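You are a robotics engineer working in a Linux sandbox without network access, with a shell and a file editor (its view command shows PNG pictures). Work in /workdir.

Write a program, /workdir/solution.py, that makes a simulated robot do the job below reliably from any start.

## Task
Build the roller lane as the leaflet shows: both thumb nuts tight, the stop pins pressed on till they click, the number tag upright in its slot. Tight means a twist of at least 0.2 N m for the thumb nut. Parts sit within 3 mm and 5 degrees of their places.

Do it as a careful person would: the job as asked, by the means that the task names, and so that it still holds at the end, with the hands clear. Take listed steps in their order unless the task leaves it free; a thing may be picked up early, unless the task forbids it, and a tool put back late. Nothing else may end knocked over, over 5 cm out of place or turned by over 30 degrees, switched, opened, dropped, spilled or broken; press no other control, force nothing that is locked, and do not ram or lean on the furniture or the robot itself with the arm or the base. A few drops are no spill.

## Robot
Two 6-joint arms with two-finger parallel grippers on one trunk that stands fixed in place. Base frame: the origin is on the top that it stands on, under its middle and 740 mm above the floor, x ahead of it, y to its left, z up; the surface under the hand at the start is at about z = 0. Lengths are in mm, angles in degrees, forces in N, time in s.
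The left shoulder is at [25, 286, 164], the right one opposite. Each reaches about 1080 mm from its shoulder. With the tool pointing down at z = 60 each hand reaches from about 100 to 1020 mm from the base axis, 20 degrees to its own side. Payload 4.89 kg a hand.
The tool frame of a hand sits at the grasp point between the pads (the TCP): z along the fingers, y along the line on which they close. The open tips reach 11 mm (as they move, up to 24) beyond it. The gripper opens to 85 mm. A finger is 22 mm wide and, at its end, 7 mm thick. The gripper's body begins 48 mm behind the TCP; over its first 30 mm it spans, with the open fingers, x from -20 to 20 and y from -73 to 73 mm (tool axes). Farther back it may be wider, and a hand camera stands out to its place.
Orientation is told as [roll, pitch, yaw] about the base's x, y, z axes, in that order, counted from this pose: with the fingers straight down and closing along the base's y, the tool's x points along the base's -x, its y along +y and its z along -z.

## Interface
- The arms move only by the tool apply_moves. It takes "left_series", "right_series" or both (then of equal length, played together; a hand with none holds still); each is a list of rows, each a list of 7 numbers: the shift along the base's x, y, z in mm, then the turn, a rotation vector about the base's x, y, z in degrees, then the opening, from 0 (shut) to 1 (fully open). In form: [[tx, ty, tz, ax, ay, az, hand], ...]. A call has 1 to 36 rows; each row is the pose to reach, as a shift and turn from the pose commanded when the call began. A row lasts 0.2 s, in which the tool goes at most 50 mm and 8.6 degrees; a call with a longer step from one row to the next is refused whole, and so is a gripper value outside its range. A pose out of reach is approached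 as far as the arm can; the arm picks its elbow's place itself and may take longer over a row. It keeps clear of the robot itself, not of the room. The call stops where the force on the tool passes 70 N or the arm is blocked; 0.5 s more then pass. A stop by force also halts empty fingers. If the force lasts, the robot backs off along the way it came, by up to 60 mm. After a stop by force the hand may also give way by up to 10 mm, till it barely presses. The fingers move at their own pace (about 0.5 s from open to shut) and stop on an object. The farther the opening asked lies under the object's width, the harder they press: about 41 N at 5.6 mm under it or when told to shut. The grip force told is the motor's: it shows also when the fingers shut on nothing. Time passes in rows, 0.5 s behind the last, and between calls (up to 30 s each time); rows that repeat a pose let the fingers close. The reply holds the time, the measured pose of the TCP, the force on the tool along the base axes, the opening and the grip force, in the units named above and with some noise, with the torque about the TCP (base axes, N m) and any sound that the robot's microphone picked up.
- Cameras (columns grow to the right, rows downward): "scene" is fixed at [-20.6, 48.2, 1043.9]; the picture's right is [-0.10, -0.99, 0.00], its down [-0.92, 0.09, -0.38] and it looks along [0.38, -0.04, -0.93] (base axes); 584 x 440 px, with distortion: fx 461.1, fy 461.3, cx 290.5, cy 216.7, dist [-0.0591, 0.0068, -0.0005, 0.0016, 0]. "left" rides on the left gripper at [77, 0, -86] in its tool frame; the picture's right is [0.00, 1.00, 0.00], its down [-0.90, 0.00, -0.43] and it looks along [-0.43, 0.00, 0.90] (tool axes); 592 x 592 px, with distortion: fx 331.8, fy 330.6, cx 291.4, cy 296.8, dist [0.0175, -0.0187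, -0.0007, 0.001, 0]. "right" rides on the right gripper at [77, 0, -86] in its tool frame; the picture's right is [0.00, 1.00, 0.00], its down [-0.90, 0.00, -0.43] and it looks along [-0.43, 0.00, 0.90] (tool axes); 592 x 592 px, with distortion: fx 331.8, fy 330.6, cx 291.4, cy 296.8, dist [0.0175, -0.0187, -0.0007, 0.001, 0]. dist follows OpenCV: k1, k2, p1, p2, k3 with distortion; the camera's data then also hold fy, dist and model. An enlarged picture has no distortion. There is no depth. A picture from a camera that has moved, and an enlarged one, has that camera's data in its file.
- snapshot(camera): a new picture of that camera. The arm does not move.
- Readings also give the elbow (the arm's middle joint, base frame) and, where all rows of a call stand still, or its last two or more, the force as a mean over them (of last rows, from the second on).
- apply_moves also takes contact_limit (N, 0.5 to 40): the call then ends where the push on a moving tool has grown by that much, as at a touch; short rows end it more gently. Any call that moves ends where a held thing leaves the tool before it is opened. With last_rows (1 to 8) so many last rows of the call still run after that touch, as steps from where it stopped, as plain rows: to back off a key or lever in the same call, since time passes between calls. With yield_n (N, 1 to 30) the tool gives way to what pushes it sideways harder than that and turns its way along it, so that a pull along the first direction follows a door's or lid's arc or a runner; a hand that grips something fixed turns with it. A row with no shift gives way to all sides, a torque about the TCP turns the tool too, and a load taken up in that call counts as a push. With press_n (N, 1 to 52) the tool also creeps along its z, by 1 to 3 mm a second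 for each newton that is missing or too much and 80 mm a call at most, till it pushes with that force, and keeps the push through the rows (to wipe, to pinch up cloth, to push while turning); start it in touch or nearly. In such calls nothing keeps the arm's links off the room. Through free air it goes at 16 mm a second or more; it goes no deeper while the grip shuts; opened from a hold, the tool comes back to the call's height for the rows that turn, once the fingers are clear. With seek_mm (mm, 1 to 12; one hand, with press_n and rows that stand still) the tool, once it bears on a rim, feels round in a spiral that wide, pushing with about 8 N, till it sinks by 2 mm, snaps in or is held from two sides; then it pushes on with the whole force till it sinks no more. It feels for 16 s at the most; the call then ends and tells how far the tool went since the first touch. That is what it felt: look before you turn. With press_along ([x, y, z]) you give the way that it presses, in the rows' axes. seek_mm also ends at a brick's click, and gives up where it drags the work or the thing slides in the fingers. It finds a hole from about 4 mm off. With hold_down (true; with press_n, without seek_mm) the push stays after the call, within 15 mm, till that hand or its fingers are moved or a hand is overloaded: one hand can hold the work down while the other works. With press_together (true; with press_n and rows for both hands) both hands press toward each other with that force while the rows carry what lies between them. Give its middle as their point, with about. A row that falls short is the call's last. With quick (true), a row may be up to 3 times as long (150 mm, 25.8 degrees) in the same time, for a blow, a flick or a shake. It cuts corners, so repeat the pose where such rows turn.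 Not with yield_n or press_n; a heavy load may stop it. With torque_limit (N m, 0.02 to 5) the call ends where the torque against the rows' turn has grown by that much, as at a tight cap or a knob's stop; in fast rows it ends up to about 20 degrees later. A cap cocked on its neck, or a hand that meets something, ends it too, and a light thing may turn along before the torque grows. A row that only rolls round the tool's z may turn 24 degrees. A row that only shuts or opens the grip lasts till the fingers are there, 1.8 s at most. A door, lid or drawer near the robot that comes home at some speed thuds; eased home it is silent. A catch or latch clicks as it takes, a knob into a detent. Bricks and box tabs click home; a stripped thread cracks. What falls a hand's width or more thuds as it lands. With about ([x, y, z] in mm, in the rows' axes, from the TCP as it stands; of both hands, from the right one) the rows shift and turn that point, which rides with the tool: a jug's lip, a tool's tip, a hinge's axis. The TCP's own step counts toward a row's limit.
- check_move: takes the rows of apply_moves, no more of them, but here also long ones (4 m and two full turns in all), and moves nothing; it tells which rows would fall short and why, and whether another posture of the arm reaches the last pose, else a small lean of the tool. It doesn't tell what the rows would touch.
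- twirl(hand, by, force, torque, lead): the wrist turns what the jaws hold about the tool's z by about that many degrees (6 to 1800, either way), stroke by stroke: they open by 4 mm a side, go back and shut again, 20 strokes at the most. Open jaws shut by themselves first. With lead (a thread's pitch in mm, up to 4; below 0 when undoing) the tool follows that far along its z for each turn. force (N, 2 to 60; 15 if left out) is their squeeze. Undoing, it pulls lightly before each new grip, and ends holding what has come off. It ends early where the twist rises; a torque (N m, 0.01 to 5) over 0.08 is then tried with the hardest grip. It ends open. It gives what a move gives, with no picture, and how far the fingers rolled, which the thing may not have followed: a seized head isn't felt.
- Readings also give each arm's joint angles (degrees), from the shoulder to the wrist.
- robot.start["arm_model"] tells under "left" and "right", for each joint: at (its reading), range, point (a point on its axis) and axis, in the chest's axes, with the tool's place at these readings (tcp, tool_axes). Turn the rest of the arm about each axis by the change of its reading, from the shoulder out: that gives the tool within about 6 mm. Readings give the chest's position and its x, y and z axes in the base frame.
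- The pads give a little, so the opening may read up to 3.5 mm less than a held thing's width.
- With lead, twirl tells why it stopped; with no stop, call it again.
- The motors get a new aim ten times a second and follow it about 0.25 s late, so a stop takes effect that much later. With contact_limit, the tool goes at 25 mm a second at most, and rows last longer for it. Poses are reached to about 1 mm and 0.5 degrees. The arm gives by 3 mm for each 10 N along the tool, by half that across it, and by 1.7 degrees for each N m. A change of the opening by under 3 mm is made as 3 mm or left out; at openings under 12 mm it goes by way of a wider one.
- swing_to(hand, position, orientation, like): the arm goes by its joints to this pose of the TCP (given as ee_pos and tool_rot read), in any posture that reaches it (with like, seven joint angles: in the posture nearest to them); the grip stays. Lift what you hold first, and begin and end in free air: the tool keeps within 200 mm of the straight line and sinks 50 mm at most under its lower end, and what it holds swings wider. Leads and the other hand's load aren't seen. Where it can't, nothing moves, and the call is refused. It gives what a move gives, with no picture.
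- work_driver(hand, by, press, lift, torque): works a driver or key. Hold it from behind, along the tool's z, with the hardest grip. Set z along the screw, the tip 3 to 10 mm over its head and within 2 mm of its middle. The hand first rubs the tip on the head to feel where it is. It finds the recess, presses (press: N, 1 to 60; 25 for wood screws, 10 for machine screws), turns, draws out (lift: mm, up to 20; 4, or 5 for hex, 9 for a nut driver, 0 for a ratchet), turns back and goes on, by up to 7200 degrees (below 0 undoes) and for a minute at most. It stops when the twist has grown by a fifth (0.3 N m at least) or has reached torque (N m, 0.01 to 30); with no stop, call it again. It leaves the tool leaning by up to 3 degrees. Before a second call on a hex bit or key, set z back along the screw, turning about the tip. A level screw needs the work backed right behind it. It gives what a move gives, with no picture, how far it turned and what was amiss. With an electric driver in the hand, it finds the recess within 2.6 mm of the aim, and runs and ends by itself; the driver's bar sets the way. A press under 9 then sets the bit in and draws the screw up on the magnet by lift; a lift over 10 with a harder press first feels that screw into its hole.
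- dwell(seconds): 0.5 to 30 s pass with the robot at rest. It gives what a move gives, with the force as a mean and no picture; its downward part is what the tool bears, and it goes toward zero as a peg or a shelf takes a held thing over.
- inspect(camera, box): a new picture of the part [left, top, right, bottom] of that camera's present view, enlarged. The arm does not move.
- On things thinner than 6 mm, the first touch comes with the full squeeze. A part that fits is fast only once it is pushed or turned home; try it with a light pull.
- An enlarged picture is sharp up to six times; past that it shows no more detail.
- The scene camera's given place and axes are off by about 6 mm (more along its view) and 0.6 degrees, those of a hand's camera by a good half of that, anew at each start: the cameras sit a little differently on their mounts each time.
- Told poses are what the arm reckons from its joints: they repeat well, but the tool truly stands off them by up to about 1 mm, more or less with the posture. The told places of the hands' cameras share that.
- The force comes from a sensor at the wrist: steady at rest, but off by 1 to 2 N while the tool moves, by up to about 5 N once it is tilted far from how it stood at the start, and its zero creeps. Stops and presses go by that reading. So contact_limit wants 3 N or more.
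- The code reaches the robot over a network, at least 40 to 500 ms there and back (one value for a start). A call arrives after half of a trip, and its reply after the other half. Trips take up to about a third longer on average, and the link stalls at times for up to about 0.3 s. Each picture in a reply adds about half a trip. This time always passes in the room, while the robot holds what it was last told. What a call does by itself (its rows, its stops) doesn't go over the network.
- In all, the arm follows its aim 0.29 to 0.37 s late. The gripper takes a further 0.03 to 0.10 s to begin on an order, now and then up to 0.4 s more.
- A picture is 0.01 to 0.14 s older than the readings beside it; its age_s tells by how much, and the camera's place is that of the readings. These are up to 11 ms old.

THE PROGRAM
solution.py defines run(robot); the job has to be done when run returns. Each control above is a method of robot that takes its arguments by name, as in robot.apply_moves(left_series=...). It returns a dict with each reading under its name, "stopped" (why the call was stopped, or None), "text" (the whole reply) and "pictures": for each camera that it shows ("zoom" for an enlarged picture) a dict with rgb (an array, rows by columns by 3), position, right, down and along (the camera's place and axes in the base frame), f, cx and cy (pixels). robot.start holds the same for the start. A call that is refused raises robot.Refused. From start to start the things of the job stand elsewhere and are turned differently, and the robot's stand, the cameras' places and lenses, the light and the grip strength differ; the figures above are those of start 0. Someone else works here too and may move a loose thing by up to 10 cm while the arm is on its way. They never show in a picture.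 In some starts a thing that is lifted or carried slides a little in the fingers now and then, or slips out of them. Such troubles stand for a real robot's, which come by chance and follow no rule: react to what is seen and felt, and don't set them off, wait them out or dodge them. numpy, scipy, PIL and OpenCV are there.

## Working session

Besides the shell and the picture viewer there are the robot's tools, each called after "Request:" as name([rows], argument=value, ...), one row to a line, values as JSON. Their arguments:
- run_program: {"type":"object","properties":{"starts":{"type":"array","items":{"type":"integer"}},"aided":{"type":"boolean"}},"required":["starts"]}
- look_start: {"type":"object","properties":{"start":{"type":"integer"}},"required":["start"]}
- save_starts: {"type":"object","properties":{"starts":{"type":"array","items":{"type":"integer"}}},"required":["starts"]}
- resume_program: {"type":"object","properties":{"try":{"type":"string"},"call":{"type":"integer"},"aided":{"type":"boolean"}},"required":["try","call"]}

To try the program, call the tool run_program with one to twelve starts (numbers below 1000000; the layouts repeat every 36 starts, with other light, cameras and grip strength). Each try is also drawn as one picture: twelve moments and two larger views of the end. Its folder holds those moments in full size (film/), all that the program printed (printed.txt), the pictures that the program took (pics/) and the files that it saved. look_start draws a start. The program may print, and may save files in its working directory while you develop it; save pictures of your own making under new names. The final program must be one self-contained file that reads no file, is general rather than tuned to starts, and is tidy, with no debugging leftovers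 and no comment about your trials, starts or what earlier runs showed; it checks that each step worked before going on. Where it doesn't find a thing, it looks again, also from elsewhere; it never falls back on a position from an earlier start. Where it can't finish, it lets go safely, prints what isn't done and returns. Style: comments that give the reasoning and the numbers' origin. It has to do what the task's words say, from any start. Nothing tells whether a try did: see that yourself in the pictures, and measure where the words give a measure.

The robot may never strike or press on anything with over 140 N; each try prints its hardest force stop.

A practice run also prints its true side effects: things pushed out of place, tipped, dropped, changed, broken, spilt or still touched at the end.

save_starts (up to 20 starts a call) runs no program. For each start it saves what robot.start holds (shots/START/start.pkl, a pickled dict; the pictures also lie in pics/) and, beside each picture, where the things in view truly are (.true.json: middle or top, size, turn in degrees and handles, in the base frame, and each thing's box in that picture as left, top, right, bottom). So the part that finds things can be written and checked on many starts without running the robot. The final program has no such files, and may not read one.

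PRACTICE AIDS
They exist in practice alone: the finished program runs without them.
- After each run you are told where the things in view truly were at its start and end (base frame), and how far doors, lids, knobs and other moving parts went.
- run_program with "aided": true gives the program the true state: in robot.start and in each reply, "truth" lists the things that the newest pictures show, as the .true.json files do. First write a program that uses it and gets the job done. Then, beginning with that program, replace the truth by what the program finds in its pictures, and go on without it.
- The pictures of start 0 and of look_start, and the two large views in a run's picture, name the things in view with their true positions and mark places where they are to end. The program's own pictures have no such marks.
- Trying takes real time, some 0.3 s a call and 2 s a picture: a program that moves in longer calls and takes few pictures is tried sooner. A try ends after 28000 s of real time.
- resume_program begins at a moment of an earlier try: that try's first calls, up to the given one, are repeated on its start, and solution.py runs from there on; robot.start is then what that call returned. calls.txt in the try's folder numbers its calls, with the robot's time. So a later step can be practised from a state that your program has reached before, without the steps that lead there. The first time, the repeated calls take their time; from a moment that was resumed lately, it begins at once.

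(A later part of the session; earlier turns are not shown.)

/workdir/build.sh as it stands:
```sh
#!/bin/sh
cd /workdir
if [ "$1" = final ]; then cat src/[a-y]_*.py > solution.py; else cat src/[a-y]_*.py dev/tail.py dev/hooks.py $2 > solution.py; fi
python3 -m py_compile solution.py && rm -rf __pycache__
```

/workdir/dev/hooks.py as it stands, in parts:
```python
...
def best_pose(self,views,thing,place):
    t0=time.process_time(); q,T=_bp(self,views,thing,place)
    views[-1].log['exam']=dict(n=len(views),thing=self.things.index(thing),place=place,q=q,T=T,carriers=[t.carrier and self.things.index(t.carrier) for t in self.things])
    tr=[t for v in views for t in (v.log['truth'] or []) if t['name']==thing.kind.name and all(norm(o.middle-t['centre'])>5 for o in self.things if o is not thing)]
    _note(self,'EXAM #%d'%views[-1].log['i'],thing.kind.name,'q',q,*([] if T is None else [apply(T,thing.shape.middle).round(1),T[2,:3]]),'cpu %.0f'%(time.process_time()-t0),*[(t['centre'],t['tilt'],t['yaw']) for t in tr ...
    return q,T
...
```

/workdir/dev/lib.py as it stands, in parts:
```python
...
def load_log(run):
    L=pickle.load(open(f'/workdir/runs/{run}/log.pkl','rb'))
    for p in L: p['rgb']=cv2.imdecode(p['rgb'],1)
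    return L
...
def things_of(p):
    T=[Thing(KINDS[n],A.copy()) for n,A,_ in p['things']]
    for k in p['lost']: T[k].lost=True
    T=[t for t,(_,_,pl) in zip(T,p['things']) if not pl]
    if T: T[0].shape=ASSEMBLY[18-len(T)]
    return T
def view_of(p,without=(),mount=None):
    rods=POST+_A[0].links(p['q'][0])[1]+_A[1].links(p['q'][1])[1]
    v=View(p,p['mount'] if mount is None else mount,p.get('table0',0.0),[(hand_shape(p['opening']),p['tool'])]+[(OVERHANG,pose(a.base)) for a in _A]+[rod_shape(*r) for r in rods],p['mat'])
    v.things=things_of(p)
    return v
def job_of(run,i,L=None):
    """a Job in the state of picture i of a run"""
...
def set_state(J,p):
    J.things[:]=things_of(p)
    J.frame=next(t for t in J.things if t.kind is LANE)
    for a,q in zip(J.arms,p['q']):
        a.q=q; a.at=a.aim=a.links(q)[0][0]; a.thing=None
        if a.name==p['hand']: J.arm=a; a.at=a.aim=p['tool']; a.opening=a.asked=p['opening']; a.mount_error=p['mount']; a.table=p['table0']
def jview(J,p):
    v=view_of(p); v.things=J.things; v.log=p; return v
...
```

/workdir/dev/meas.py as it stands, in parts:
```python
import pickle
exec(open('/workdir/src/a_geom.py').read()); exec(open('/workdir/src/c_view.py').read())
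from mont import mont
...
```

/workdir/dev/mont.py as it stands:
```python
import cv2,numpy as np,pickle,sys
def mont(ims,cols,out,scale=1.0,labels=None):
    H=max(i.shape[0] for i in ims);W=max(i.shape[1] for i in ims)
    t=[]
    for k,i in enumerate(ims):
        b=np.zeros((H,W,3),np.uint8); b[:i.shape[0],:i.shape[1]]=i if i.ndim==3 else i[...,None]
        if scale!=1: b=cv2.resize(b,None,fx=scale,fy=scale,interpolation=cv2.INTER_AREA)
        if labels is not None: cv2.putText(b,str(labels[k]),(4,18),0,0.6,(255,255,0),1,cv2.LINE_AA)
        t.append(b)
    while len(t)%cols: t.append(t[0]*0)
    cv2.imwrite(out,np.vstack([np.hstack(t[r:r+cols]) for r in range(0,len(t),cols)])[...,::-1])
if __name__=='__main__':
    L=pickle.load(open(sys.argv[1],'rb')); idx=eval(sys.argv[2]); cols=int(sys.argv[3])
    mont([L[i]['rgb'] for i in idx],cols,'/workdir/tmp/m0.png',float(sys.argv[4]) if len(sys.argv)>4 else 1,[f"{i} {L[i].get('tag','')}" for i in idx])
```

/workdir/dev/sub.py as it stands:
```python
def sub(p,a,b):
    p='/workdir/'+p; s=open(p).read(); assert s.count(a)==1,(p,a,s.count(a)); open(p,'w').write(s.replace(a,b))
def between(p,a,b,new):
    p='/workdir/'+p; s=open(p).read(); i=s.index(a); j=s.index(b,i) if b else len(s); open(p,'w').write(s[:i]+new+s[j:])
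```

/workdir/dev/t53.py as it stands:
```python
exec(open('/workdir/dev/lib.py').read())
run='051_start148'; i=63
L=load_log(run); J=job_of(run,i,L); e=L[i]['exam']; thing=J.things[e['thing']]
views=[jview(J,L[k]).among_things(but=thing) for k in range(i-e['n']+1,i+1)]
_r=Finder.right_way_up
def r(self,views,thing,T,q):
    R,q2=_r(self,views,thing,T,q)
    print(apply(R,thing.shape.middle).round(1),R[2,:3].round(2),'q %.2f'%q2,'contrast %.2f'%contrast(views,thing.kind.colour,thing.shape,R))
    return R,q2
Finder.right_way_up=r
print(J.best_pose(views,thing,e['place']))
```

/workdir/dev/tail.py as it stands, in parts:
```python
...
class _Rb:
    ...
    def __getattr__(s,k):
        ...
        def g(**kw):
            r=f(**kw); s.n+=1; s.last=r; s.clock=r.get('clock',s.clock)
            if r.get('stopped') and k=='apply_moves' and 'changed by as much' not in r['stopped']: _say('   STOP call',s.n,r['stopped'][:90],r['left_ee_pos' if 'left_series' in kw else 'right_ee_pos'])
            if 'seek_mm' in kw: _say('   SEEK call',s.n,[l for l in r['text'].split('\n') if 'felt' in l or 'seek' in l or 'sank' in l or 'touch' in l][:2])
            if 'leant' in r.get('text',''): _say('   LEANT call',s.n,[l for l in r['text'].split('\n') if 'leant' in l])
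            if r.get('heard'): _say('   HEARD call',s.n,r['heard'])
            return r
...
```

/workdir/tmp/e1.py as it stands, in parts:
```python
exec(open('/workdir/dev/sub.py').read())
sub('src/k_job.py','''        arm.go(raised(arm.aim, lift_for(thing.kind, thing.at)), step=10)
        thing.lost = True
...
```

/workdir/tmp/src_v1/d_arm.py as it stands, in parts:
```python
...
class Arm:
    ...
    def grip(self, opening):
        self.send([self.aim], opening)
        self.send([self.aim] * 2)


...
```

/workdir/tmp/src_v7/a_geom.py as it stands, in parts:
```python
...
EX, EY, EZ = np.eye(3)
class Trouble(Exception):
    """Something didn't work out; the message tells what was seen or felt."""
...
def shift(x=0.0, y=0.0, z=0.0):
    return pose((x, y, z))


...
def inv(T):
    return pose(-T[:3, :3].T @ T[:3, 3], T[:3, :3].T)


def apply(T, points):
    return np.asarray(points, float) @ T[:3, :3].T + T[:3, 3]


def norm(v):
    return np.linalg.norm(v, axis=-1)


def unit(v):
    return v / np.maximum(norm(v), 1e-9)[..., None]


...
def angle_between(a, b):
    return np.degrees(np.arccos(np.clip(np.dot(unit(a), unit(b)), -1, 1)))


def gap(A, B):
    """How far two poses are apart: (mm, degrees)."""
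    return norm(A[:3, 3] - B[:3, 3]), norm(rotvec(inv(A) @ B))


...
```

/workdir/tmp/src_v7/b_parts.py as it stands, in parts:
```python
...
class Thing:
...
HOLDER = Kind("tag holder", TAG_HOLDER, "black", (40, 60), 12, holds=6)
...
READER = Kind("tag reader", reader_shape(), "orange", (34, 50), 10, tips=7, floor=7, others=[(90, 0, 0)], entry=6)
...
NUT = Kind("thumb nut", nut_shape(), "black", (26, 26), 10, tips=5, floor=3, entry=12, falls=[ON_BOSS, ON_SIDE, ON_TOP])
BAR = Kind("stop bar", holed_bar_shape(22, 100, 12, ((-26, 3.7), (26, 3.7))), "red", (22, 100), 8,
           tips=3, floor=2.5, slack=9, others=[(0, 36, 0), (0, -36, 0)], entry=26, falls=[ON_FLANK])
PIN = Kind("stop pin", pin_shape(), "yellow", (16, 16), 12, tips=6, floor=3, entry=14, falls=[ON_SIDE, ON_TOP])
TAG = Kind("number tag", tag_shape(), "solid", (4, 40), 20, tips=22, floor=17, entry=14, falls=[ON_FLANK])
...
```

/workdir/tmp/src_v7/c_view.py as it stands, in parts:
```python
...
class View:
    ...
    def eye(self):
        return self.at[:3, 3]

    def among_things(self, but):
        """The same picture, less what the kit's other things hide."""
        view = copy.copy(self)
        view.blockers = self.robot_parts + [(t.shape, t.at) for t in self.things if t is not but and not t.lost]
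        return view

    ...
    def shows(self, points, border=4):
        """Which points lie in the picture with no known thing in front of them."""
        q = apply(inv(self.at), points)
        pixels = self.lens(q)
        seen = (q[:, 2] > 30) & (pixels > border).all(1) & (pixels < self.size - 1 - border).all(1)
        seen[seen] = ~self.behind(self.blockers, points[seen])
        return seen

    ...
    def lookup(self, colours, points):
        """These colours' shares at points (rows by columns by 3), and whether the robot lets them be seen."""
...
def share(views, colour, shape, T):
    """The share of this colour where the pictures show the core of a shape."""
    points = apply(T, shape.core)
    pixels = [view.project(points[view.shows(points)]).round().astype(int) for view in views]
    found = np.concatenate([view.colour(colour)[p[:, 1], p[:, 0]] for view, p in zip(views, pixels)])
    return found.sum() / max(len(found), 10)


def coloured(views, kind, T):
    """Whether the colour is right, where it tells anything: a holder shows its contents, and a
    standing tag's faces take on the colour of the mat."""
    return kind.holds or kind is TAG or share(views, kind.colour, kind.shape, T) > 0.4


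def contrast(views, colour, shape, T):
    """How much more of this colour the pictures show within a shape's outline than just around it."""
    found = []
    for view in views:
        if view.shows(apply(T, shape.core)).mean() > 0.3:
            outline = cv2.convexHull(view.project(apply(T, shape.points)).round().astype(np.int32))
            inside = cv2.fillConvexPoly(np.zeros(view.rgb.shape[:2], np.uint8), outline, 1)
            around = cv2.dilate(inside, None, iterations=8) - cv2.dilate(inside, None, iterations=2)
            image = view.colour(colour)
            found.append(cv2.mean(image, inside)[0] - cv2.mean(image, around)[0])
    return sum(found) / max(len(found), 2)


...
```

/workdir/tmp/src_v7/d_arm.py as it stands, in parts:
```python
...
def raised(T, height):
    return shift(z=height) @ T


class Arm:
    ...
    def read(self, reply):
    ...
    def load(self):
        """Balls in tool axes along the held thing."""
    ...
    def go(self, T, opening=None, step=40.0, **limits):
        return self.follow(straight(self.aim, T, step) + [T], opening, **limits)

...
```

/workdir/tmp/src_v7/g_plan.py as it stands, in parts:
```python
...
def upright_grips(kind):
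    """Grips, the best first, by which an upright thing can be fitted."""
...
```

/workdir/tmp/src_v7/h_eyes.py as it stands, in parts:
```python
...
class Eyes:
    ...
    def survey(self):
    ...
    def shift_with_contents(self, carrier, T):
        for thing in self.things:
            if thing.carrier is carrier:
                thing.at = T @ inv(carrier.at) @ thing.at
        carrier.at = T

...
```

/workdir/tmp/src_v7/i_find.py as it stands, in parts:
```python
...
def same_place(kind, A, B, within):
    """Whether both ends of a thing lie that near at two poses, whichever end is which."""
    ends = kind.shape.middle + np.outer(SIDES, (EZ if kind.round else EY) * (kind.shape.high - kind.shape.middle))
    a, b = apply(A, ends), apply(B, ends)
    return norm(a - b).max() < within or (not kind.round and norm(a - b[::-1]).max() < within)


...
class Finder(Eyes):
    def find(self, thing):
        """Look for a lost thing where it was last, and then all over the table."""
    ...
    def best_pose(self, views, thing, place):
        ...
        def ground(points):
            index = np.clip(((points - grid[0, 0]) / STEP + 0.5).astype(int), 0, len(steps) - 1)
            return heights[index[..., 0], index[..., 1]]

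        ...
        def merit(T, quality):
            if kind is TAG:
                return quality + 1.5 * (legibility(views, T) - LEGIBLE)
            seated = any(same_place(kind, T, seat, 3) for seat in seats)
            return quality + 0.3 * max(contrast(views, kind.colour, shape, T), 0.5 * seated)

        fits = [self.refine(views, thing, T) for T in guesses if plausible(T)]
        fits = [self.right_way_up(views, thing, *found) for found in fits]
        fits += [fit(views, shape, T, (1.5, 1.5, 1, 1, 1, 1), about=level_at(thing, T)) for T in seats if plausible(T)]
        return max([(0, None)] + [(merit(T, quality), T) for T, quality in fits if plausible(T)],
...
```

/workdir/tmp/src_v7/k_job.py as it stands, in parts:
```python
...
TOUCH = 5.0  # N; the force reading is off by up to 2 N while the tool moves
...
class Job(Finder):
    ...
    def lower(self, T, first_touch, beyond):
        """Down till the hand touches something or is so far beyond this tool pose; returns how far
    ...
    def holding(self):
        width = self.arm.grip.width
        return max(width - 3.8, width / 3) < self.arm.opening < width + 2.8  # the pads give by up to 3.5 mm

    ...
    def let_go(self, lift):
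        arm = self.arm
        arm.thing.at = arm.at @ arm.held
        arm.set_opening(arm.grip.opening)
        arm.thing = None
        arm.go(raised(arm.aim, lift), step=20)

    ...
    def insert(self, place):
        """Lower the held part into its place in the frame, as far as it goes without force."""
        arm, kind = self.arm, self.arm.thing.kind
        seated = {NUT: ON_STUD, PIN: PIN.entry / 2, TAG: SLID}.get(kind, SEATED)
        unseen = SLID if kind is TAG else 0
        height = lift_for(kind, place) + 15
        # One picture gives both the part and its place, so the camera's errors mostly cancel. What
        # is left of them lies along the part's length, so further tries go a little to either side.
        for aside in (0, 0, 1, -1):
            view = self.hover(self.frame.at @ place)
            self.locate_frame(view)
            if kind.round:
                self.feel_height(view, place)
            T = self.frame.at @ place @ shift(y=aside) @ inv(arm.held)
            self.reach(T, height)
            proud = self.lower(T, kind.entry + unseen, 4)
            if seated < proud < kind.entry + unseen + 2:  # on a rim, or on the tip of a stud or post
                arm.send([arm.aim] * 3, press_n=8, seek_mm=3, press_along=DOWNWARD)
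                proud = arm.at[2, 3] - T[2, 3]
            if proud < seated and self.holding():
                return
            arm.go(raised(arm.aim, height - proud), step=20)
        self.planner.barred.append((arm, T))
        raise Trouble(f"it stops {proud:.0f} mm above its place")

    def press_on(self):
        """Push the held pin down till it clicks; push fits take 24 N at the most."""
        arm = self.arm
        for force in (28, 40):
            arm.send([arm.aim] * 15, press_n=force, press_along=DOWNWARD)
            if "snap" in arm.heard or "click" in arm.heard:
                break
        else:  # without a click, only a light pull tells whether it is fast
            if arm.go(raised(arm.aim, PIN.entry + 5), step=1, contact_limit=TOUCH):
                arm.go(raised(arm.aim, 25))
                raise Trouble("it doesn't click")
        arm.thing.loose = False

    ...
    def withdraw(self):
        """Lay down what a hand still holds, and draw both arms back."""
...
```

```bash
cd /workdir && cat dev/sub.py; python3 - <<'EOF'
exec(open('/workdir/dev/sub.py').read())
sub('src/c_view.py','''def coloured(views, kind, T):
    """Whether the colour is right, where it tells anything: a holder shows its contents, and a
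    standing tag's faces take on the colour of the mat."""
    return kind.holds or kind is TAG or share(views, kind.colour, kind.shape, T) > 0.4
''','''def ends_agree(views, T):
    """Whether a pin at this pose shows its dark bore at its foot, and none at its head. Its edges
    fit about as well either way up."""
    votes = 0
    for view in views:
        facing = unit(apply(inv(T), view.eye))[2]
        end = apply(T, np.array([(0, 0, 0), (6, 0, 0), (0, 6, 0), (-6, 0, 0), (0, -6, 0)]) + 22 * EZ * (facing > 0))
        if abs(facing) > 0.7 and view.shows(end).all():
            centre, *rim = view.lookup(("light",), end[None])[0, 0]
            dark = centre < np.median(rim) - 0.35  # the bore is a third as bright, which makes -1
            votes += 1 if dark == (facing < 0) else -1
    return votes >= 0


def coloured(views, kind, T):
    """Whether the colour is right, where it tells anything: a holder shows its contents, and a
    standing tag's faces take on the colour of the mat."""
    if kind is PIN and not ends_agree(views, T):
        return False
    return kind.holds or kind is TAG or share(views, kind.colour, kind.shape, T) > 0.4
''')
sub('src/i_find.py','''            seated = any(same_place(kind, T, seat, 3) for seat in seats)
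            return quality + 0.3 * max(contrast(views, kind.colour, shape, T), 0.5 * seated)
''','''            seated = any(same_place(kind, T, seat, 3) for seat in seats)
            if kind.round and not seated:  # the wrong way up it fits too, but sunk or afloat by 3 mm or more
                points = apply(T, shape.points)
                quality -= 0.05 * max(-points[:, 2].min() - 1.5, (points[:, 2] - ground(points)).min() - 1.5, 0)
            return quality + 0.3 * max(contrast(views, kind.colour, shape, T), 0.5 * seated)
''')
sub('src/k_job.py','''            if proud < seated and self.holding():
                return
            arm.go(raised(arm.aim, height - proud), step=20)
        self.planner.barred.append((arm, T))
        raise Trouble(f"it stops {proud:.0f} mm above its place")
''','''            beside = norm((arm.at - T)[:2, 3])  # more than the 3 mm of the search if it has slid off a tip
            if proud < seated and beside < 5 and self.holding():
                return
            arm.go(raised(arm.aim, height - proud), step=20)
        self.planner.barred.append((arm, T))
        raise Trouble(f"it stops {proud:.0f} mm above its place and {beside:.0f} mm beside it")
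''')
sub('src/k_job.py','''            if arm.go(raised(arm.aim, PIN.entry + 5), step=1, contact_limit=TOUCH):
                arm.go(raised(arm.aim, 25))
''','''            for _ in range(2):  # the first ends as soon as the push is off
                arm.go(raised(arm.aim, PIN.entry + 5), step=1, contact_limit=TOUCH)
            if not arm.stopped:
                arm.go(raised(arm.aim, 25))
''')
EOF
python3 dev/t53.py | tail -4
cat > dev/x9.py <<'EOF'
def _run(robot):
    """examine every loose thing as if it had been moved by up to 100 mm"""
    job=Job(robot); job.survey(); rng=np.random.default_rng(int(abs(robot.start['left_ee_pos'][0])*10))
    for thing in list(job.things):
        if thing.kind in (NUT,PIN,BAR,READER,HOLDER):
            was=thing.at.copy(); a=rng.uniform(0,6.28); d=rng.uniform(60,100)
            job.shift_with_contents(thing,shift(d*np.cos(a),d*np.sin(a),0)@was); thing.lost=True
            try: job.find(thing)
            except Trouble as t: print(thing.kind.name,t); job.shift_with_contents(thing,was); thing.lost=False
            if gap(thing.at,was)[0]>12 or thing.at[2,2]<0.99: print('WRONG',thing.kind.name,thing.at[:3,3].round(),thing.at[2,:3].round(2),was[:3,3].round())
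    job.withdraw()
EOF
./build.sh x dev/x9.py
```

```text
def sub(p,a,b):
    p='/workdir/'+p; s=open(p).read(); assert s.count(a)==1,(p,a,s.count(a)); open(p,'w').write(s.replace(a,b))
def between(p,a,b,new):
    p='/workdir/'+p; s=open(p).read(); i=s.index(a); j=s.index(b,i) if b else len(s); open(p,'w').write(s[:i]+new+s[j:])
(1.0649283273645442, array([[  1.  ,   0.  ,  -0.02, 356.65],
       [ -0.  ,   1.  ,   0.  ,   4.15],
       [  0.02,  -0.  ,   1.  ,  -1.16],
       [  0.  ,   0.  ,   0.  ,   1.  ]]))
```

```bash
cd /workdir && python3 - <<'EOF'
exec(open('/workdir/dev/sub.py').read())
sub('src/i_find.py','''            if kind.round and not seated:  # the wrong way up it fits too, but sunk or afloat by 3 mm or more
                points = apply(T, shape.points)
                quality -= 0.05 * max(-points[:, 2].min() - 1.5, (points[:, 2] - ground(points)).min() - 1.5, 0)
''','''            points = apply(T, shape.points)
            if kind.round and not ground(points).any():  # the wrong way up it fits too, but sunk or afloat
                quality -= 0.05 * max(abs(points[:, 2].min()) - 1.5, 0)
''')
EOF
./build.sh x dev/x9.py
```

```text
(no output)
```

Request:
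run_program(starts=[148,154,155,156], aided=true)

```text
start 148: the program ran to its end; ended at 403 s after 109 calls; force stops 0; side effects: none; picture: runs/052_start148/film.png
truly, at the start (base frame, mm): lane frame middle [161.0, -232.0, 33.0], turned 160.0 degrees; tag reader middle [185.0, -48.0, 8.0], turned -10.0 degrees; lane roller middle [389.0, -446.0, 24.0], turned -115.0 degrees; brake roller middle [319.0, -599.0, 24.0], turned -115.0 degrees; lane roller middle [372.0, -485.0, 24.0], turned -115.0 degrees; lane roller middle [354.0, -523.0, 24.0], turned -115.0 degrees; lane roller middle [337.0, -561.0, 24.0], turned -115.0 degrees; lane roller middle [302.0, -637.0, 24.0], turned -115.0 degrees; guide rail middle [415.0, -233.0, 7.0], turned -85.0 degrees; guide rail middle [467.0, -221.0, 7.0], turned -95.0 degrees; stop bar middle [262.0, 185.0, 6.0], turned -50.0 degrees; number tag middle [375.0, 70.0, 24.0], turned 27.0 degrees; thumb nut middle [285.0, 110.0, 9.0], turned -167.0 degrees; stop pin middle [452.0, 30.0, 11.0], turned 96.0 degrees; thumb nut middle [524.0, 45.0, 9.0], turned -156.0 degrees; stop pin middle [392.0, 134.0, 11.0], turned 81.0 degrees
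truly, at the end (base frame, mm): lane frame middle [161.0, -232.0, 33.0], turned 160.0 degrees; tag reader middle [185.0, -48.0, 8.0], turned -10.0 degrees; lane roller middle [389.0, -446.0, 24.0], turned -115.0 degrees; brake roller middle [319.0, -599.0, 24.0], turned -115.0 degrees; lane roller middle [372.0, -485.0, 24.0], turned -115.0 degrees; lane roller middle [354.0, -523.0, 24.0], turned -115.0 degrees; lane roller middle [337.0, -561.0, 24.0], turned -115.0 degrees; lane roller middle [302.0, -637.0, 24.0], turned -115.0 degrees; guide rail middle [415.0, -233.0, 7.0], turned -85.0 degrees; guide rail middle [467.0, -221.0, 7.0], turned -95.0 degrees; stop bar middle [262.0, 185.0, 6.0], turned -50.0 degrees; number tag middle [375.0, 70.0, 24.0], turned 27.0 degrees; thumb nut middle [285.0, 110.0, 9.0], turned -167.0 degrees; stop pin middle [452.0, 30.0, 11.0], turned 96.0 degrees; thumb nut middle [524.0, 45.0, 9.0], turned -156.0 degrees; stop pin middle [392.0, 134.0, 11.0], turned 81.0 degrees

start 154: the program ran to its end; ended at 329 s after 92 calls; force stops 0; side effects: none; picture: runs/052_start154/film.png
truly, at the start (base frame, mm): lane frame middle [211.0, 90.0, 33.0], turned 79.0 degrees; tag reader middle [462.0, 492.0, 8.0], turned 92.0 degrees; lane roller middle [332.0, -159.0, 24.0], turned -97.0 degrees; brake roller middle [312.0, -326.0, 24.0], turned -97.0 degrees; lane roller middle [327.0, -201.0, 24.0], turned -97.0 degrees; lane roller middle [322.0, -243.0, 24.0], turned -97.0 degrees; lane roller middle [317.0, -284.0, 24.0], turned -97.0 degrees; lane roller middle [307.0, -368.0, 24.0], turned -97.0 degrees; guide rail middle [396.0, 73.0, 7.0], turned 74.0 degrees; guide rail middle [475.0,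 -125.0, 7.0], turned 92.0 degrees; stop bar middle [330.0, 426.0, 6.0], turned 146.0 degrees; number tag middle [311.0, 325.0, 24.0], turned 5.0 degrees; thumb nut middle [478.0, 375.0, 9.0], turned -148.0 degrees; stop pin middle [383.0, 347.0, 11.0], turned -49.0 degrees; thumb nut middle [476.0, 173.0, 9.0], turned -159.0 degrees; stop pin middle [73.0, 220.0, 11.0], turned -97.0 degrees
truly, at the end (base frame, mm): lane frame middle [211.0, 90.0, 33.0], turned 79.0 degrees; tag reader middle [462.0, 492.0, 8.0], turned 92.0 degrees; lane roller middle [332.0, -159.0, 24.0], turned -97.0 degrees; brake roller middle [312.0, -326.0, 24.0], turned -97.0 degrees; lane roller middle [327.0, -201.0, 24.0], turned -97.0 degrees; lane roller middle [322.0, -243.0, 24.0], turned -97.0 degrees; lane roller middle [317.0, -284.0, 24.0], turned -97.0 degrees; lane roller middle [307.0, -368.0, 24.0], turned -97.0 degrees; guide rail middle [396.0, 73.0, 7.0], turned 74.0 degrees; guide rail middle [475.0, -125.0, 7.0], turned 92.0 degrees; stop bar middle [330.0, 426.0, 6.0], turned 146.0 degrees; number tag middle [311.0, 325.0, 24.0], turned 5.0 degrees; thumb nut middle [478.0, 375.0, 9.0], turned -148.0 degrees; stop pin middle [383.0, 347.0, 11.0], turned -49.0 degrees; thumb nut middle [476.0, 173.0, 9.0], turned -159.0 degrees; stop pin middle [73.0, 220.0, 11.0], turned -97.0 degrees

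start 155: the program ran to its end; ended at 305 s after 87 calls; force stops 0; side effects: none; picture: runs/052_start155/film.png
truly, at the start (base frame, mm): lane frame middle [165.0, 63.0, 33.0], turned -90.0 degrees; tag reader middle [308.0, 389.0, 8.0], turned -70.0 degrees; lane roller middle [225.0, -192.0, 24.0], turned -68.0 degrees; brake roller middle [287.0, -348.0, 24.0], turned -68.0 degrees; lane roller middle [240.0, -231.0, 24.0], turned -68.0 degrees; lane roller middle [256.0, -270.0, 24.0], turned -68.0 degrees; lane roller middle [271.0, -309.0, 24.0], turned -68.0 degrees; lane roller middle [303.0, -387.0, 24.0], turned -68.0 degrees; guide rail middle [286.0, 59.0, 7.0], turned -81.0 degrees; guide rail middle [361.0, 20.0, 7.0], turned -93.0 degrees; stop bar middle [500.0, 360.0, 6.0], turned 177.0 degrees; number tag middle [252.0, 297.0, 24.0], turned -13.0 degrees; thumb nut middle [193.0, 374.0, 9.0], turned -156.0 degrees; stop pin middle [416.0, 360.0, 11.0], turned 103.0 degrees; leaflet middle [509.0, 8.0, 133.0], turned -93.0 degrees; tag holder middle [252.0, 297.0, 10.0], turned -103.0 degrees
truly, at the end (base frame, mm): lane frame middle [165.0, 63.0, 33.0], turned -90.0 degrees; tag reader middle [308.0, 389.0, 8.0], turned -70.0 degrees; lane roller middle [225.0, -192.0, 24.0], turned -68.0 degrees; brake roller middle [287.0, -348.0, 24.0], turned -68.0 degrees; lane roller middle [240.0, -231.0, 24.0], turned -68.0 degrees; lane roller middle [256.0, -270.0, 24.0], turned -68.0 degrees; lane roller middle [271.0, -309.0, 24.0], turned -68.0 degrees; lane roller middle [303.0, -387.0, 24.0], turned -68.0 degrees; guide rail middle [286.0, 59.0, 7.0], turned -81.0 degrees; guide rail middle [361.0, 20.0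, 7.0], turned -93.0 degrees; stop bar middle [500.0, 360.0, 6.0], turned 177.0 degrees; number tag middle [252.0, 297.0, 24.0], turned -13.0 degrees; thumb nut middle [193.0, 374.0, 9.0], turned -156.0 degrees; stop pin middle [416.0, 360.0, 11.0], turned 103.0 degrees; thumb nut middle [33.0, 290.0, 9.0], turned 130.0 degrees; stop pin middle [156.0, 302.0, 11.0], turned -97.0 degrees

start 156: the program ran to its end; ended at 359 s after 102 calls; force stops 0; side effects: none; picture: runs/052_start156/film.png
truly, at the start (base frame, mm): lane frame middle [221.0, 91.0, 33.0], turned 102.0 degrees; tag reader middle [589.0, 403.0, 8.0], turned -18.0 degrees; lane roller middle [326.0, -150.0, 24.0], turned -102.0 degrees; brake roller middle [290.0, -314.0, 24.0], turned -102.0 degrees; lane roller middle [317.0, -191.0, 24.0], turned -102.0 degrees; lane roller middle [308.0, -232.0, 24.0], turned -102.0 degrees; lane roller middle [299.0, -273.0, 24.0], turned -102.0 degrees; lane roller middle [281.0, -355.0, 24.0], turned -102.0 degrees; guide rail middle [416.0, 80.0, 7.0], turned -91.0 degrees; guide rail middle [454.0, 91.0, 7.0], turned -93.0 degrees; stop bar middle [387.0, 342.0, 6.0], turned -28.0 degrees; number tag middle [299.0, 348.0, 24.0], turned -33.0 degrees; thumb nut middle [478.0, 301.0, 9.0], turned -108.0 degrees; stop pin middle [378.0, 145.0, 11.0], turned -50.0 degrees; thumb nut middle [353.0, 442.0, 9.0], turned -160.0 degrees; stop pin middle [479.0, 447.0, 11.0], turned 138.0 degrees
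truly, at the end (base frame, mm): lane frame middle [221.0, 91.0, 33.0], turned 102.0 degrees; tag reader middle [589.0, 403.0, 8.0], turned -18.0 degrees; lane roller middle [326.0, -150.0, 24.0], turned -102.0 degrees; lane roller middle [317.0, -191.0, 24.0], turned -102.0 degrees; guide rail middle [416.0, 80.0, 7.0], turned -91.0 degrees; guide rail middle [454.0, 91.0, 7.0], turned -93.0 degrees; stop bar middle [387.0, 342.0, 6.0], turned -28.0 degrees; number tag middle [299.0, 348.0, 24.0], turned -33.0 degrees; thumb nut middle [478.0, 301.0, 9.0], turned -108.0 degrees; stop pin middle [378.0, 145.0, 11.0], turned -50.0 degrees; thumb nut middle [353.0, 442.0, 9.0], turned -160.0 degrees; stop pin middle [479.0, 447.0, 11.0], turned 138.0 degrees
```

```bash
cd /workdir; grep -H "EXAM\|survey" runs/052_*/notes.txt | sed 's/notes.txt: *\[[^]]*\]//; s/runs.052_start//' | cut -c1-130; cat runs/052_*/printed.txt
```

```text
148/ survey [-60, -165] 735.0 cpu 56
148/ EXAM #21 tag holder q 0.84 [375.1  69.7   9.8] [-0. -0.  1.] cpu 9
148/ EXAM #24 tag reader q 1.17 [184.7 -48.7   7.4] [ 0.02 -0.01  1.  ] cpu 8 ([185.0, -48.0, 8.0], 0, -10.0)
148/ EXAM #27 stop bar q 1.16 [263.2 184.3   6.1] [ 0.02 -0.01  1.  ] cpu 19 ([262.0, 185.0, 6.0], 0, -50.0)
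148/ EXAM #30 thumb nut q 0.88 [523.1  44.8   8.7] [-0.02  0.07  1.  ] cpu 14 ([524.0, 45.0, 9.0], 0, -156.0)
148/ EXAM #33 thumb nut q 0.79 [283.5 107.6   9.2] [0.14 0.18 0.97] cpu 16 ([285.0, 110.0, 9.0], 0, -167.0)
148/ EXAM #36 stop pin q 1.03 [392.8 133.3  11.5] [0.   0.06 1.  ] cpu 6 ([392.0, 134.0, 11.0], 0, 81.0)
148/ EXAM #39 stop pin q 1.01 [452.   29.8  10.6] [ 0. -0.  1.] cpu 6 ([452.0, 30.0, 11.0], 0, 96.0)
154/ survey [-145, -165] 735.0 cpu 41
154/ EXAM #14 tag holder q 0.9 [311.  324.5  11.2] [-0.01 -0.02  1.  ] cpu 9
154/ EXAM #17 tag reader q 1.05 [462.  491.5   7.4] [ 0.01 -0.01  1.  ] cpu 8 ([462.0, 492.0, 8.0], 0, 92.0)
154/ EXAM #20 stop bar q 1.1 [330.2 425.5   6.4] [-0.07 -0.    1.  ] cpu 18 ([330.0, 426.0, 6.0], 0, 146.0)
154/ EXAM #23 thumb nut q 0.8 [477.2 375.5  10.9] [0.02 0.1  0.99] cpu 14 ([478.0, 375.0, 9.0], 0, -148.0)
154/ EXAM #26 thumb nut q 0.77 [475.3 174.2  11. ] [0.04 0.12 0.99] cpu 14 ([476.0, 173.0, 9.0], 0, -159.0)
154/ EXAM #29 stop pin q 1.04 [383.  346.5  12.3] [ 0.02 -0.01  1.  ] cpu 5 ([383.0, 347.0, 11.0], 0, -49.0)
154/ EXAM #32 stop pin q 1.08 [ 72.8 219.4  11.6] [-0.01 -0.    1.  ] cpu 6 ([73.0, 220.0, 11.0], 0, -97.0)
155/ survey [-150, -165] 640.0 cpu 40
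155/ EXAM #14 tag holder q 0.87 [252.  297.6  10.1] [ 0.01 -0.01  1.  ] cpu 10 ([252.0, 297.0, 10.0], 0, -103.0)
155/ EXAM #17 tag reader q 1.0 [308.  389.1   7.8] [ 0.01 -0.01  1.  ] cpu 7 ([308.0, 389.0, 8.0], 0, -70.0)
155/ EXAM #20 stop bar q 1.23 [500.8 360.3   5.3] [-0.05  0.02  1.  ] cpu 18 ([500.0, 360.0, 6.0], 0, 177.0)
155/ EXAM #23 thumb nut q 0.82 [193.3 373.8   9.1] [-0.01  0.09  1.  ] cpu 15 ([193.0, 374.0, 9.0], 0, -156.0)
155/ EXAM #26 thumb nut q 0.83 [ 33.6 290.3   9.2] [0.06 0.   1.  ] cpu 13 ([33.0, 290.0, 9.0], 0, 130.0)
155/ EXAM #29 stop pin q 1.01 [416.1 359.9  11.3] [ 0.   -0.01  1.  ] cpu 6 ([416.0, 360.0, 11.0], 0, 103.0)
155/ EXAM #32 stop pin q 0.98 [156.4 301.7  10.5] [ 0.   -0.02  1.  ] cpu 5 ([156.0, 302.0, 11.0], 0, -97.0)
156/ survey [-150, -165] 735.0 cpu 41
156/ EXAM #14 tag holder q 0.78 [299.7 347.9  10. ] [-0.03  0.    1.  ] cpu 9
156/ EXAM #22 tag reader q 1.2 [589.4 403.2   7.8] [-0.09 -0.04  1.  ] cpu 7 ([589.0, 403.0, 8.0], 0, -18.0)
156/ EXAM #25 stop bar q 1.13 [387.1 341.6   6.5] [-0.05 -0.01  1.  ] cpu 19 ([387.0, 342.0, 6.0], 0, -28.0)
156/ EXAM #28 thumb nut q 0.9 [476.6 300.9   9.3] [0.01 0.03 1.  ] cpu 15 ([478.0, 301.0, 9.0], 0, -108.0)
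156/ EXAM #31 thumb nut q 0.86 [351.5 439.2  10. ] [-0.07 -0.13  0.99] cpu 16 ([353.0, 442.0, 9.0], 0, -160.0)
156/ EXAM #34 stop pin q 1.06 [477.6 446.   12.2] [-0.    0.01  1.  ] cpu 5 ([479.0, 447.0, 11.0], 0, 138.0)
156/ EXAM #37 stop pin q 1.07 [377.2 145.3  12.1] [0.02 0.   1.  ] cpu 5 ([378.0, 145.0, 11.0], 0, -50.0)
```

```bash
cd /workdir && cat > dev/t54.py <<'EOF'
exec(open('/workdir/dev/lib.py').read())
for run in sys.argv[1:]:
    L=load_log(run); J=None
    for i,p in enumerate(L):
        if 'exam' not in p: continue
        e=p['exam']; name=p['things'][e['thing']][0]
        if name not in('thumb nut','stop pin') or e['q']<0.5: continue
        J=J or job_of(run,i,L); set_state(J,p)
        thing=next(t for t in J.things if t.kind.name==name and np.allclose(t.at,p['things'][e['thing']][1]))
        views=[jview(J,L[k]).among_things(but=thing) for k in range(i-e['n']+1,i+1)]
        q,T=J.best_pose(views,thing,e['place'])
        tr=[t for x in L[i-2:i+1] for t in x['truth'] or [] if t['name']==name]
        c=apply(T,thing.shape.middle) if T is not None else np.zeros(3)
        t=min(tr,key=lambda t:norm(c-t['centre'])) if tr else None
        print(run,i,name,'q %.2f'%q,'err',(c-t['centre']).round(1),'tilt',round(angle_between(T[:3,2],EZ)),t['tilt'],'same end as before',round(T[:3,2]@e['T'][:3,2],1),flush=True)
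EOF
(timeout 550 python3 dev/t54.py 029_start1 027_start17 027_start19 > tmp/a.txt 2>&1 & timeout 550 python3 dev/t54.py 029_start4 029_start7 > tmp/b.txt 2>&1; wait); cat tmp/a.txt tmp/b.txt | cut -c1-140
cat > dev/t55.py <<'EOF'
exec(open('/workdir/dev/lib.py').read())
import glob
# the bore test on all close pictures of standing pins
def test(v,T):
    facing=unit(apply(inv(T),v.eye))[2]
    end=apply(T,np.array([(0,0,0),(6,0,0),(0,6,0),(-6,0,0),(0,-6,0)])+22*EZ*(facing>0))
    c,*r=v.lookup(("light",),end[None])[0,0]; return round(float(c-np.median(r)),2), bool(v.shows(end).all())
for f in sorted(glob.glob('/workdir/runs/05[01]_*/log.pkl')):
    run=f.split('/')[-2]; L=load_log(run); out=[]
    for p in L:
        fs=[x for x in p['fits'] if x[0]=='stop pin']
        if p['tag']=='approach' and fs:
            T=max(fs,key=lambda x:x[2])[1]
            if abs(T[2,2])>0.9:
                v=view_of(p); v=v.among_things(but=min((t for t in v.things if t.kind is PIN),key=lambda t:norm(t.at[:3,3]-T[:3,3])))
                out.append((p['i'],)+test(v,T))
    print(run,out)
EOF
python3 dev/t55.py
```

```text
029_start1 15 thumb nut q 0.85 err [-0.   0.8  0.1] tilt 179 180 same end as before 1.0
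029_start1 19 thumb nut q 0.88 err [-0.8  2.1 -0.3] tilt 172 180 same end as before 1.0
029_start1 30 thumb nut q 0.69 err [2.  2.5 4. ] tilt 173 180 same end as before 1.0
029_start1 39 thumb nut q 0.78 err [-0.1  0.6  1.3] tilt 88 90 same end as before 1.0
029_start1 49 thumb nut q 0.77 err [0.1 0.8 1.3] tilt 89 90 same end as before 1.0
029_start1 70 thumb nut q 0.90 err [-0.5  0.9 -0.8] tilt 34 37 same end as before 1.0
029_start1 80 stop pin q 0.96 err [-0.7  0.8  0.2] tilt 91 88 same end as before 1.0
029_start1 84 stop pin q 0.83 err [0.1 0.9 0.4] tilt 89 88 same end as before 1.0
029_start1 88 stop pin q 0.94 err [-0.   1.1 -0.3] tilt 87 89 same end as before 1.0
029_start1 92 stop pin q 0.97 err [-0.4  1.2 -0.6] tilt 86 89 same end as before 1.0
029_start1 96 stop pin q 0.96 err [-0.6  1.6  0.3] tilt 87 89 same end as before 1.0
029_start1 100 stop pin q 1.00 err [-0.8  1.6  0.4] tilt 87 89 same end as before 1.0
027_start17 54 thumb nut q 0.75 err [0.4 0.3 0.1] tilt 3 0 same end as before 1.0
027_start17 71 stop pin q 0.81 err [0.7 1.1 0. ] tilt 84 89 same end as before 1.0
027_start17 78 stop pin q 0.94 err [ 0.7  0.1 -0.1] tilt 0 0 same end as before 0.1
027_start19 49 thumb nut q 0.90 err [-1.4 -0.9  0. ] tilt 3 0 same end as before 1.0
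027_start19 68 stop pin q 0.98 err [-0.4  0.1  0. ] tilt 88 89 same end as before 1.0
027_start19 72 stop pin q 0.69 err [ 2.3 -0.5  3.4] tilt 70 89 same end as before -0.9
029_start4 15 thumb nut q 0.92 err [-0.5 -0.2  1. ] tilt 178 180 same end as before 1.0
029_start4 19 thumb nut q 0.89 err [-1.   0.3  0.6] tilt 174 180 same end as before 1.0
029_start4 48 thumb nut q 0.92 err [-0.1 -0.5 -0. ] tilt 180 180 same end as before 1.0
029_start4 91 stop pin q 0.98 err [-0.5 -0.2  1.5] tilt 92 89 same end as before 1.0
029_start4 95 stop pin q 0.81 err [-0.6 -0.4 -0.4] tilt 91 90 same end as before 1.0
029_start4 100 stop pin q 0.90 err [-0.1  0.3  0.8] tilt 90 89 same end as before 1.0
029_start7 15 thumb nut q 1.00 err [ 0.7  0.9 -0.9] tilt 34 37 same end as before 1.0
029_start7 19 thumb nut q 0.83 err [-0.7  0.3 -0.1] tilt 178 180 same end as before 1.0
029_start7 25 thumb nut q 0.93 err [-0.2  0.6 -0.1] tilt 179 180 same end as before 1.0
029_start7 59 thumb nut q 0.76 err [-0.4  0.6  1.6] tilt 90 90 same end as before 1.0
029_start7 94 thumb nut q 0.82 err [1.5 0.1 1.9] tilt 175 180 same end as before 1.0
029_start7 108 stop pin q 0.83 err [-0.   0.6 -0.1] tilt 93 89 same end as before 1.0
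029_start7 112 stop pin q 0.91 err [ 0.7 -0.4  0.7] tilt 87 89 same end as before 1.0
029_start7 116 stop pin q 0.90 err [2.6 0.2 1.4] tilt 103 89 same end as before -1.0
029_start7 120 stop pin q 0.90 err [ 0.3 -0.1  0.5] tilt 86 89 same end as before 1.0
029_start7 124 stop pin q 0.90 err [ 0.5 -0.   0.4] tilt 87 89 same end as before 1.0
029_start7 128 stop pin q 0.91 err [ 0.4 -0.1  0.3] tilt 86 89 same end as before 1.0
029_start7 132 stop pin q 0.90 err [ 0.4 -0.2  0.5] tilt 85 89 same end as before 1.0
029_start7 136 stop pin q 0.91 err [ 0.7 -0.   0.4] tilt 88 89 same end as before 1.0
050_start136 [(55, 0.13, True), (58, 0.11, True)]
050_start137 [(48, 0.07, True), (51, 0.16, True)]
050_start138 [(60, 0.09, True), (63, 0.13, True)]
050_start139 [(52, 0.12, True), (55, 0.13, True)]
050_start141 [(48, 0.1, True), (51, 0.13, True)]
050_start143 [(53, 0.08, True), (56, 0.07, True)]
051_start144 [(48, 0.15, True), (51, 0.08, True)]
051_start148 [(60, 0.11, True), (64, 0.09, True), (67, 0.19, True), (69, -0.85, True), (74, -0.86, True)]
051_start150 [(48, 0.14, True), (51, 0.13, True)]
051_start151 [(48, 0.1, True), (56, 0.1, True)]
051_start152 [(48, 0.08, True), (51, 0.06, True)]
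051_start153 [(48, 0.15, True), (51, 0.1, True)]
```

```bash
cd /workdir && python3 - <<'EOF'
exec(open('/workdir/dev/sub.py').read())
between('src/c_view.py','def ends_agree','def contrast','''def ends_agree(views, T):
    """Whether a standing pin shows its dark bore just if this pose has it on its head. Its edges fit
    about as well either way up."""
    inverted, votes = T[2, 2] < 0, 0
    top = apply(T, np.array([(0, 0, 0), (6, 0, 0), (0, 6, 0), (-6, 0, 0), (0, -6, 0)]) + 22 * EZ * (not inverted))
    for view in views:
        if view.shows(top).all():
            centre, *rim = view.lookup(("light",), top[None])[0, 0]
            dark = centre < np.median(rim) - 0.35  # the bore's logarithm is 0.85 less, the head's 0.1 more
            votes += 1 if dark == inverted else -1
    return votes >= 0


def coloured(views, kind, T):
    """Whether the colour is right, where it tells anything: a holder shows its contents, and a
    standing tag's faces take on the colour of the mat."""
    if kind is PIN and abs(T[2, 2]) > 0.9 and not ends_agree(views, T):
        return False
    return kind.holds or kind is TAG or share(views, kind.colour, kind.shape, T) > 0.4


''')
s=open('/workdir/dev/t54.py').read().replace("name not in('thumb nut','stop pin')","name!='stop pin'").replace("'err',","c.round(),'err',")
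open('/workdir/dev/t54.py','w').write(s)
EOF
(timeout 550 python3 dev/t54.py 027_start17 027_start19 > tmp/a.txt 2>&1 & timeout 550 python3 dev/t54.py 029_start7 > tmp/b.txt 2>&1; wait); cat tmp/a.txt tmp/b.txt | cut -c1-140; python3 dev/t53.py | tail -4; grep -h "EXAM\|=====" runs/027_start17/notes.txt | tail -8 | cut -c1-150
```

```text
027_start17 71 stop pin q 0.81 [194. 217.   8.] err [0.7 1.1 0. ] tilt 84 89 same end as before 1.0
027_start17 78 stop pin q 0.94 [175. 118.  53.] err [ 0.7  0.1 -0.1] tilt 0 0 same end as before 0.1
027_start19 68 stop pin q 0.98 [458. 365.   8.] err [-0.4  0.1  0. ] tilt 88 89 same end as before 1.0
027_start19 72 stop pin q 0.69 [137. 124.  53.] err [ 2.3 -0.5  3.4] tilt 70 89 same end as before -0.9
029_start7 108 stop pin q 0.83 [262. 293.   8.] err [-0.   0.6 -0.1] tilt 93 89 same end as before 1.0
029_start7 112 stop pin q 0.91 [464. 557.   9.] err [ 0.7 -0.4  0.7] tilt 87 89 same end as before 1.0
029_start7 116 stop pin q 0.90 [466. 557.   9.] err [2.6 0.2 1.4] tilt 103 89 same end as before -1.0
029_start7 120 stop pin q 0.90 [463. 557.   8.] err [ 0.3 -0.1  0.5] tilt 86 89 same end as before 1.0
029_start7 124 stop pin q 0.90 [464. 557.   8.] err [ 0.5 -0.   0.4] tilt 87 89 same end as before 1.0
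029_start7 128 stop pin q 0.91 [463. 557.   8.] err [ 0.4 -0.1  0.3] tilt 86 89 same end as before 1.0
029_start7 132 stop pin q 0.90 [463. 557.   8.] err [ 0.4 -0.2  0.5] tilt 85 89 same end as before 1.0
029_start7 136 stop pin q 0.91 [464. 557.   8.] err [ 0.7 -0.   0.4] tilt 88 89 same end as before 1.0
(1.0649283273645442, array([[  1.  ,   0.  ,  -0.02, 356.65],
       [ -0.  ,   1.  ,   0.  ,   4.15],
       [  0.02,  -0.  ,   1.  ,  -1.16],
       [  0.  ,   0.  ,   0.  ,   1.  ]]))
  [573 1317s] choose ===== number tag right cost 0.36 tilt 0  
  [597 1359s] EXAM #86 number tag q 0.81 [ 50.7 278.5   1.9] [-1.    0.   -0.09] cpu 5 ([50.0, 278.0, 2.0], 90, 145.0)
  [597 1359s] choose ===== number tag right cost 3.69 tilt 3  TABLE [320. 240.   2.]
  [615 1401s] EXAM #90 number tag q 0.75 [ 49.7 281.    1.8] [-1.    0.01  0.03] cpu 4 ([49.0, 280.0, 2.0], 90, 144.0)
  [615 1401s] choose ===== number tag right cost 3.54 tilt 8  TABLE [320. 240.   2.]
  [629 1434s] choose ===== number tag right cost 6.91 tilt 37  
  [647 1475s] choose ===== number tag right cost 0.24 tilt 0  
  [673 1527s] EXAM #98 number tag q 0.8 [201.  154.4  33.8] [-0.01  0.    1.  ] cpu 6 ([200.0, 154.0, 34.0], 0, 0.0)
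```

```bash
cd /workdir && cat > dev/t56.py <<'EOF'
exec(open('/workdir/dev/lib.py').read())
L=load_log('027_start17'); p=L[78]
F=p['things'][0][1]
for n,T,pl in p['things']:
    if 'pin' in n or 'bar' in n or 'tag' in n: print(n,pl,(inv(F)@T)[:3,3].round())
print(len(p['things']),len(things_of(p)),apply(inv(F),np.array([175,118,53.])))
EOF
python3 dev/t56.py; grep -n "def joined" -A14 src/a_geom.py; grep -n "core" src/a_geom.py
```

```text
tag holder False [593. 257.   1.]
tag reader True [307. 143.   8.]
stop bar True [457. 192.  30.]
stop pin True [449. 216.  43.]
stop pin False [543. 221.   9.]
number tag False [593. 257.   7.]
18 5 [449.03 216.59  53.86]
166:    def joined(self, other, T):
167-        """A new shape of this one and another, which sits square to it at pose T."""
168-        s = copy.deepcopy(self)
169-        s._add(apply(T, other.points), other.tangents @ T[:3, :3].T)
170-        for corners in other.boxes:
171-            s.box(*apply(T, corners).T.ravel())
172-        for drum in other.drums:
173-            axis, middle, half, radius = drum
174-            s.drum(apply(T, middle), 2 * half, radius, abs(T[:3, axis]).argmax(), any(drum is d for d in other.tubes))
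175-        return s
176-
177-    @property
178-    def middle(self):
179-        return (self.low + self.high) / 2
180-
182:    def core(self):
```

```bash
cd /workdir && grep -n "" runs/051_start148/calls.txt | sed -n '408,414p'; cat > dev/x10.py <<'EOF'
def _run(robot):
    """the pull test, with a pin that isn't home and with one whose click is masked"""
    rb=pickle.load(open('/workdir/shots/4/start.pkl','rb'))
    now=dict(robot.start); robot.start=rb
    job=Job(robot); arm=job.arm=job.arms[0]
    arm.read(now); arm.aim=arm.at; arm.asked=0; arm.heard=''
    arm.thing,arm.grip=Thing(PIN,np.eye(4)),upright_grips(PIN)[0]; arm.held=inv(arm.grip.tool)
    T=arm.at.copy(); send0=Arm.send; mode=['weak']
    def send(self,poses,opening=None,**k):
        if 'press_n' in k and mode[0]=='weak': k['press_n']=4
        r=send0(self,poses,opening,**k); print('  ',k,'dz %.1f'%(self.at-T)[2,3],'F %.1f'%self.force[2],self.heard,self.stopped[:70]); self.heard=''
        return r
    Arm.send=send
    for m in ('weak','masked'):
        mode[0]=m
        try: job.press_on(); print(m,'fast')
        except Trouble as t: print(m,t); job.lower(T,14,4)
    job.let_go(50)
EOF
./build.sh x dev/x10.py
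```

```text
408:408 1150.4 s apply_moves
409:409 1151.7 s apply_moves
410:410 1153.1 s apply_moves
411:411 1156.8 s apply_moves
412:412 1160.8 s apply_moves
413:413 1163.0 s apply_moves
414:414 1164.4 s apply_moves
```

Request:
resume_program(try="051_start148", call=411)

```text
start 148: the program ran to its end; ended at 1199 s after 14 calls; force stops 0; side effects: none; picture: runs/053_start148/film.png
truly, at the start (base frame, mm): lane frame middle [161.0, -232.0, 33.0], turned 160.0 degrees; tag reader middle [185.0, -48.0, 8.0], turned -10.0 degrees; lane roller middle [389.0, -446.0, 24.0], turned -115.0 degrees; brake roller middle [319.0, -599.0, 24.0], turned -115.0 degrees; lane roller middle [372.0, -485.0, 24.0], turned -115.0 degrees; lane roller middle [354.0, -523.0, 24.0], turned -115.0 degrees; lane roller middle [337.0, -561.0, 24.0], turned -115.0 degrees; lane roller middle [302.0, -637.0, 24.0], turned -115.0 degrees; guide rail middle [415.0, -233.0, 7.0], turned -85.0 degrees; guide rail middle [467.0, -221.0, 7.0], turned -95.0 degrees; stop bar middle [262.0, 185.0, 6.0], turned -50.0 degrees; number tag middle [375.0, 70.0, 24.0], turned 27.0 degrees; thumb nut middle [285.0, 110.0, 9.0], turned -167.0 degrees; stop pin middle [452.0, 30.0, 11.0], turned 96.0 degrees; thumb nut middle [524.0, 45.0, 9.0], turned -156.0 degrees; stop pin middle [392.0, 134.0, 11.0], turned 81.0 degrees
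truly, at the end (base frame, mm): lane frame middle [161.0, -231.0, 33.0], turned 160.0 degrees; tag reader middle [135.0, -222.0, 15.0], turned 160.0 degrees; lane roller middle [157.0, -229.0, 35.0], turned -20.0 degrees; brake roller middle [201.0, -244.0, 35.0], turned -20.0 degrees; lane roller middle [27.0, -182.0, 35.0], turned -20.0 degrees; lane roller middle [70.0, -198.0, 35.0], turned -20.0 degrees; lane roller middle [113.0, -214.0, 35.0], turned -20.0 degrees; lane roller middle [244.0, -261.0, 35.0], turned -20.0 degrees; guide rail middle [114.0, -282.0, 47.0], turned -20.0 degrees; guide rail middle [157.0, -161.0, 47.0], turned 160.0 degrees; stop bar middle [284.0, -275.0, 36.0], turned 161.0 degrees; number tag middle [375.0, 70.0, 24.0], turned 27.0 degrees; thumb nut middle [157.0, -161.0, 62.0], turned -163.0 degrees; stop pin middle [355.0, 5.0, 11.0], turned 94.0 degrees; thumb nut middle [113.0, -281.0, 62.0], turned 151.0 degrees; stop pin middle [293.0, -251.0, 53.0], turned 47.0 degrees
   {'press_n': 4, 'press_along': [0, 0, -1]} dz -0.1 F 4.1  
   {'press_n': 4, 'press_along': [0, 0, -1]} dz -0.1 F 4.4  
   {'contact_limit': 5.0} dz 16.9 F -1.1  
   {'contact_limit': 5.0} dz 36.3 F -1.1  
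   {} dz 61.5 F -0.6  
weak it doesn't click
   {} dz 22.4 F -0.7  
   {'contact_limit': 5.0} dz 0.1 F 0.3  stopped in row 15 (left hand): the force on the tool changed by as muc
   {'press_n': 28, 'press_along': [0, 0, -1]} dz -1.5 F 27.4 snap 
   {'press_n': 40, 'press_along': [0, 0, -1]} dz -7.3 F 39.3  
   {'contact_limit': 5.0} dz -7.3 F -0.8  stopped in row 12 (left hand): the force on the tool changed by as muc
   {'contact_limit': 5.0} dz -7.3 F -1.7  stopped in row 3 (left hand): the force on the tool changed by as much
masked fast
   {} dz -7.4 F -0.6  
   {} dz -7.4 F -0.3  
   {} dz 43.3 F -1.2
```

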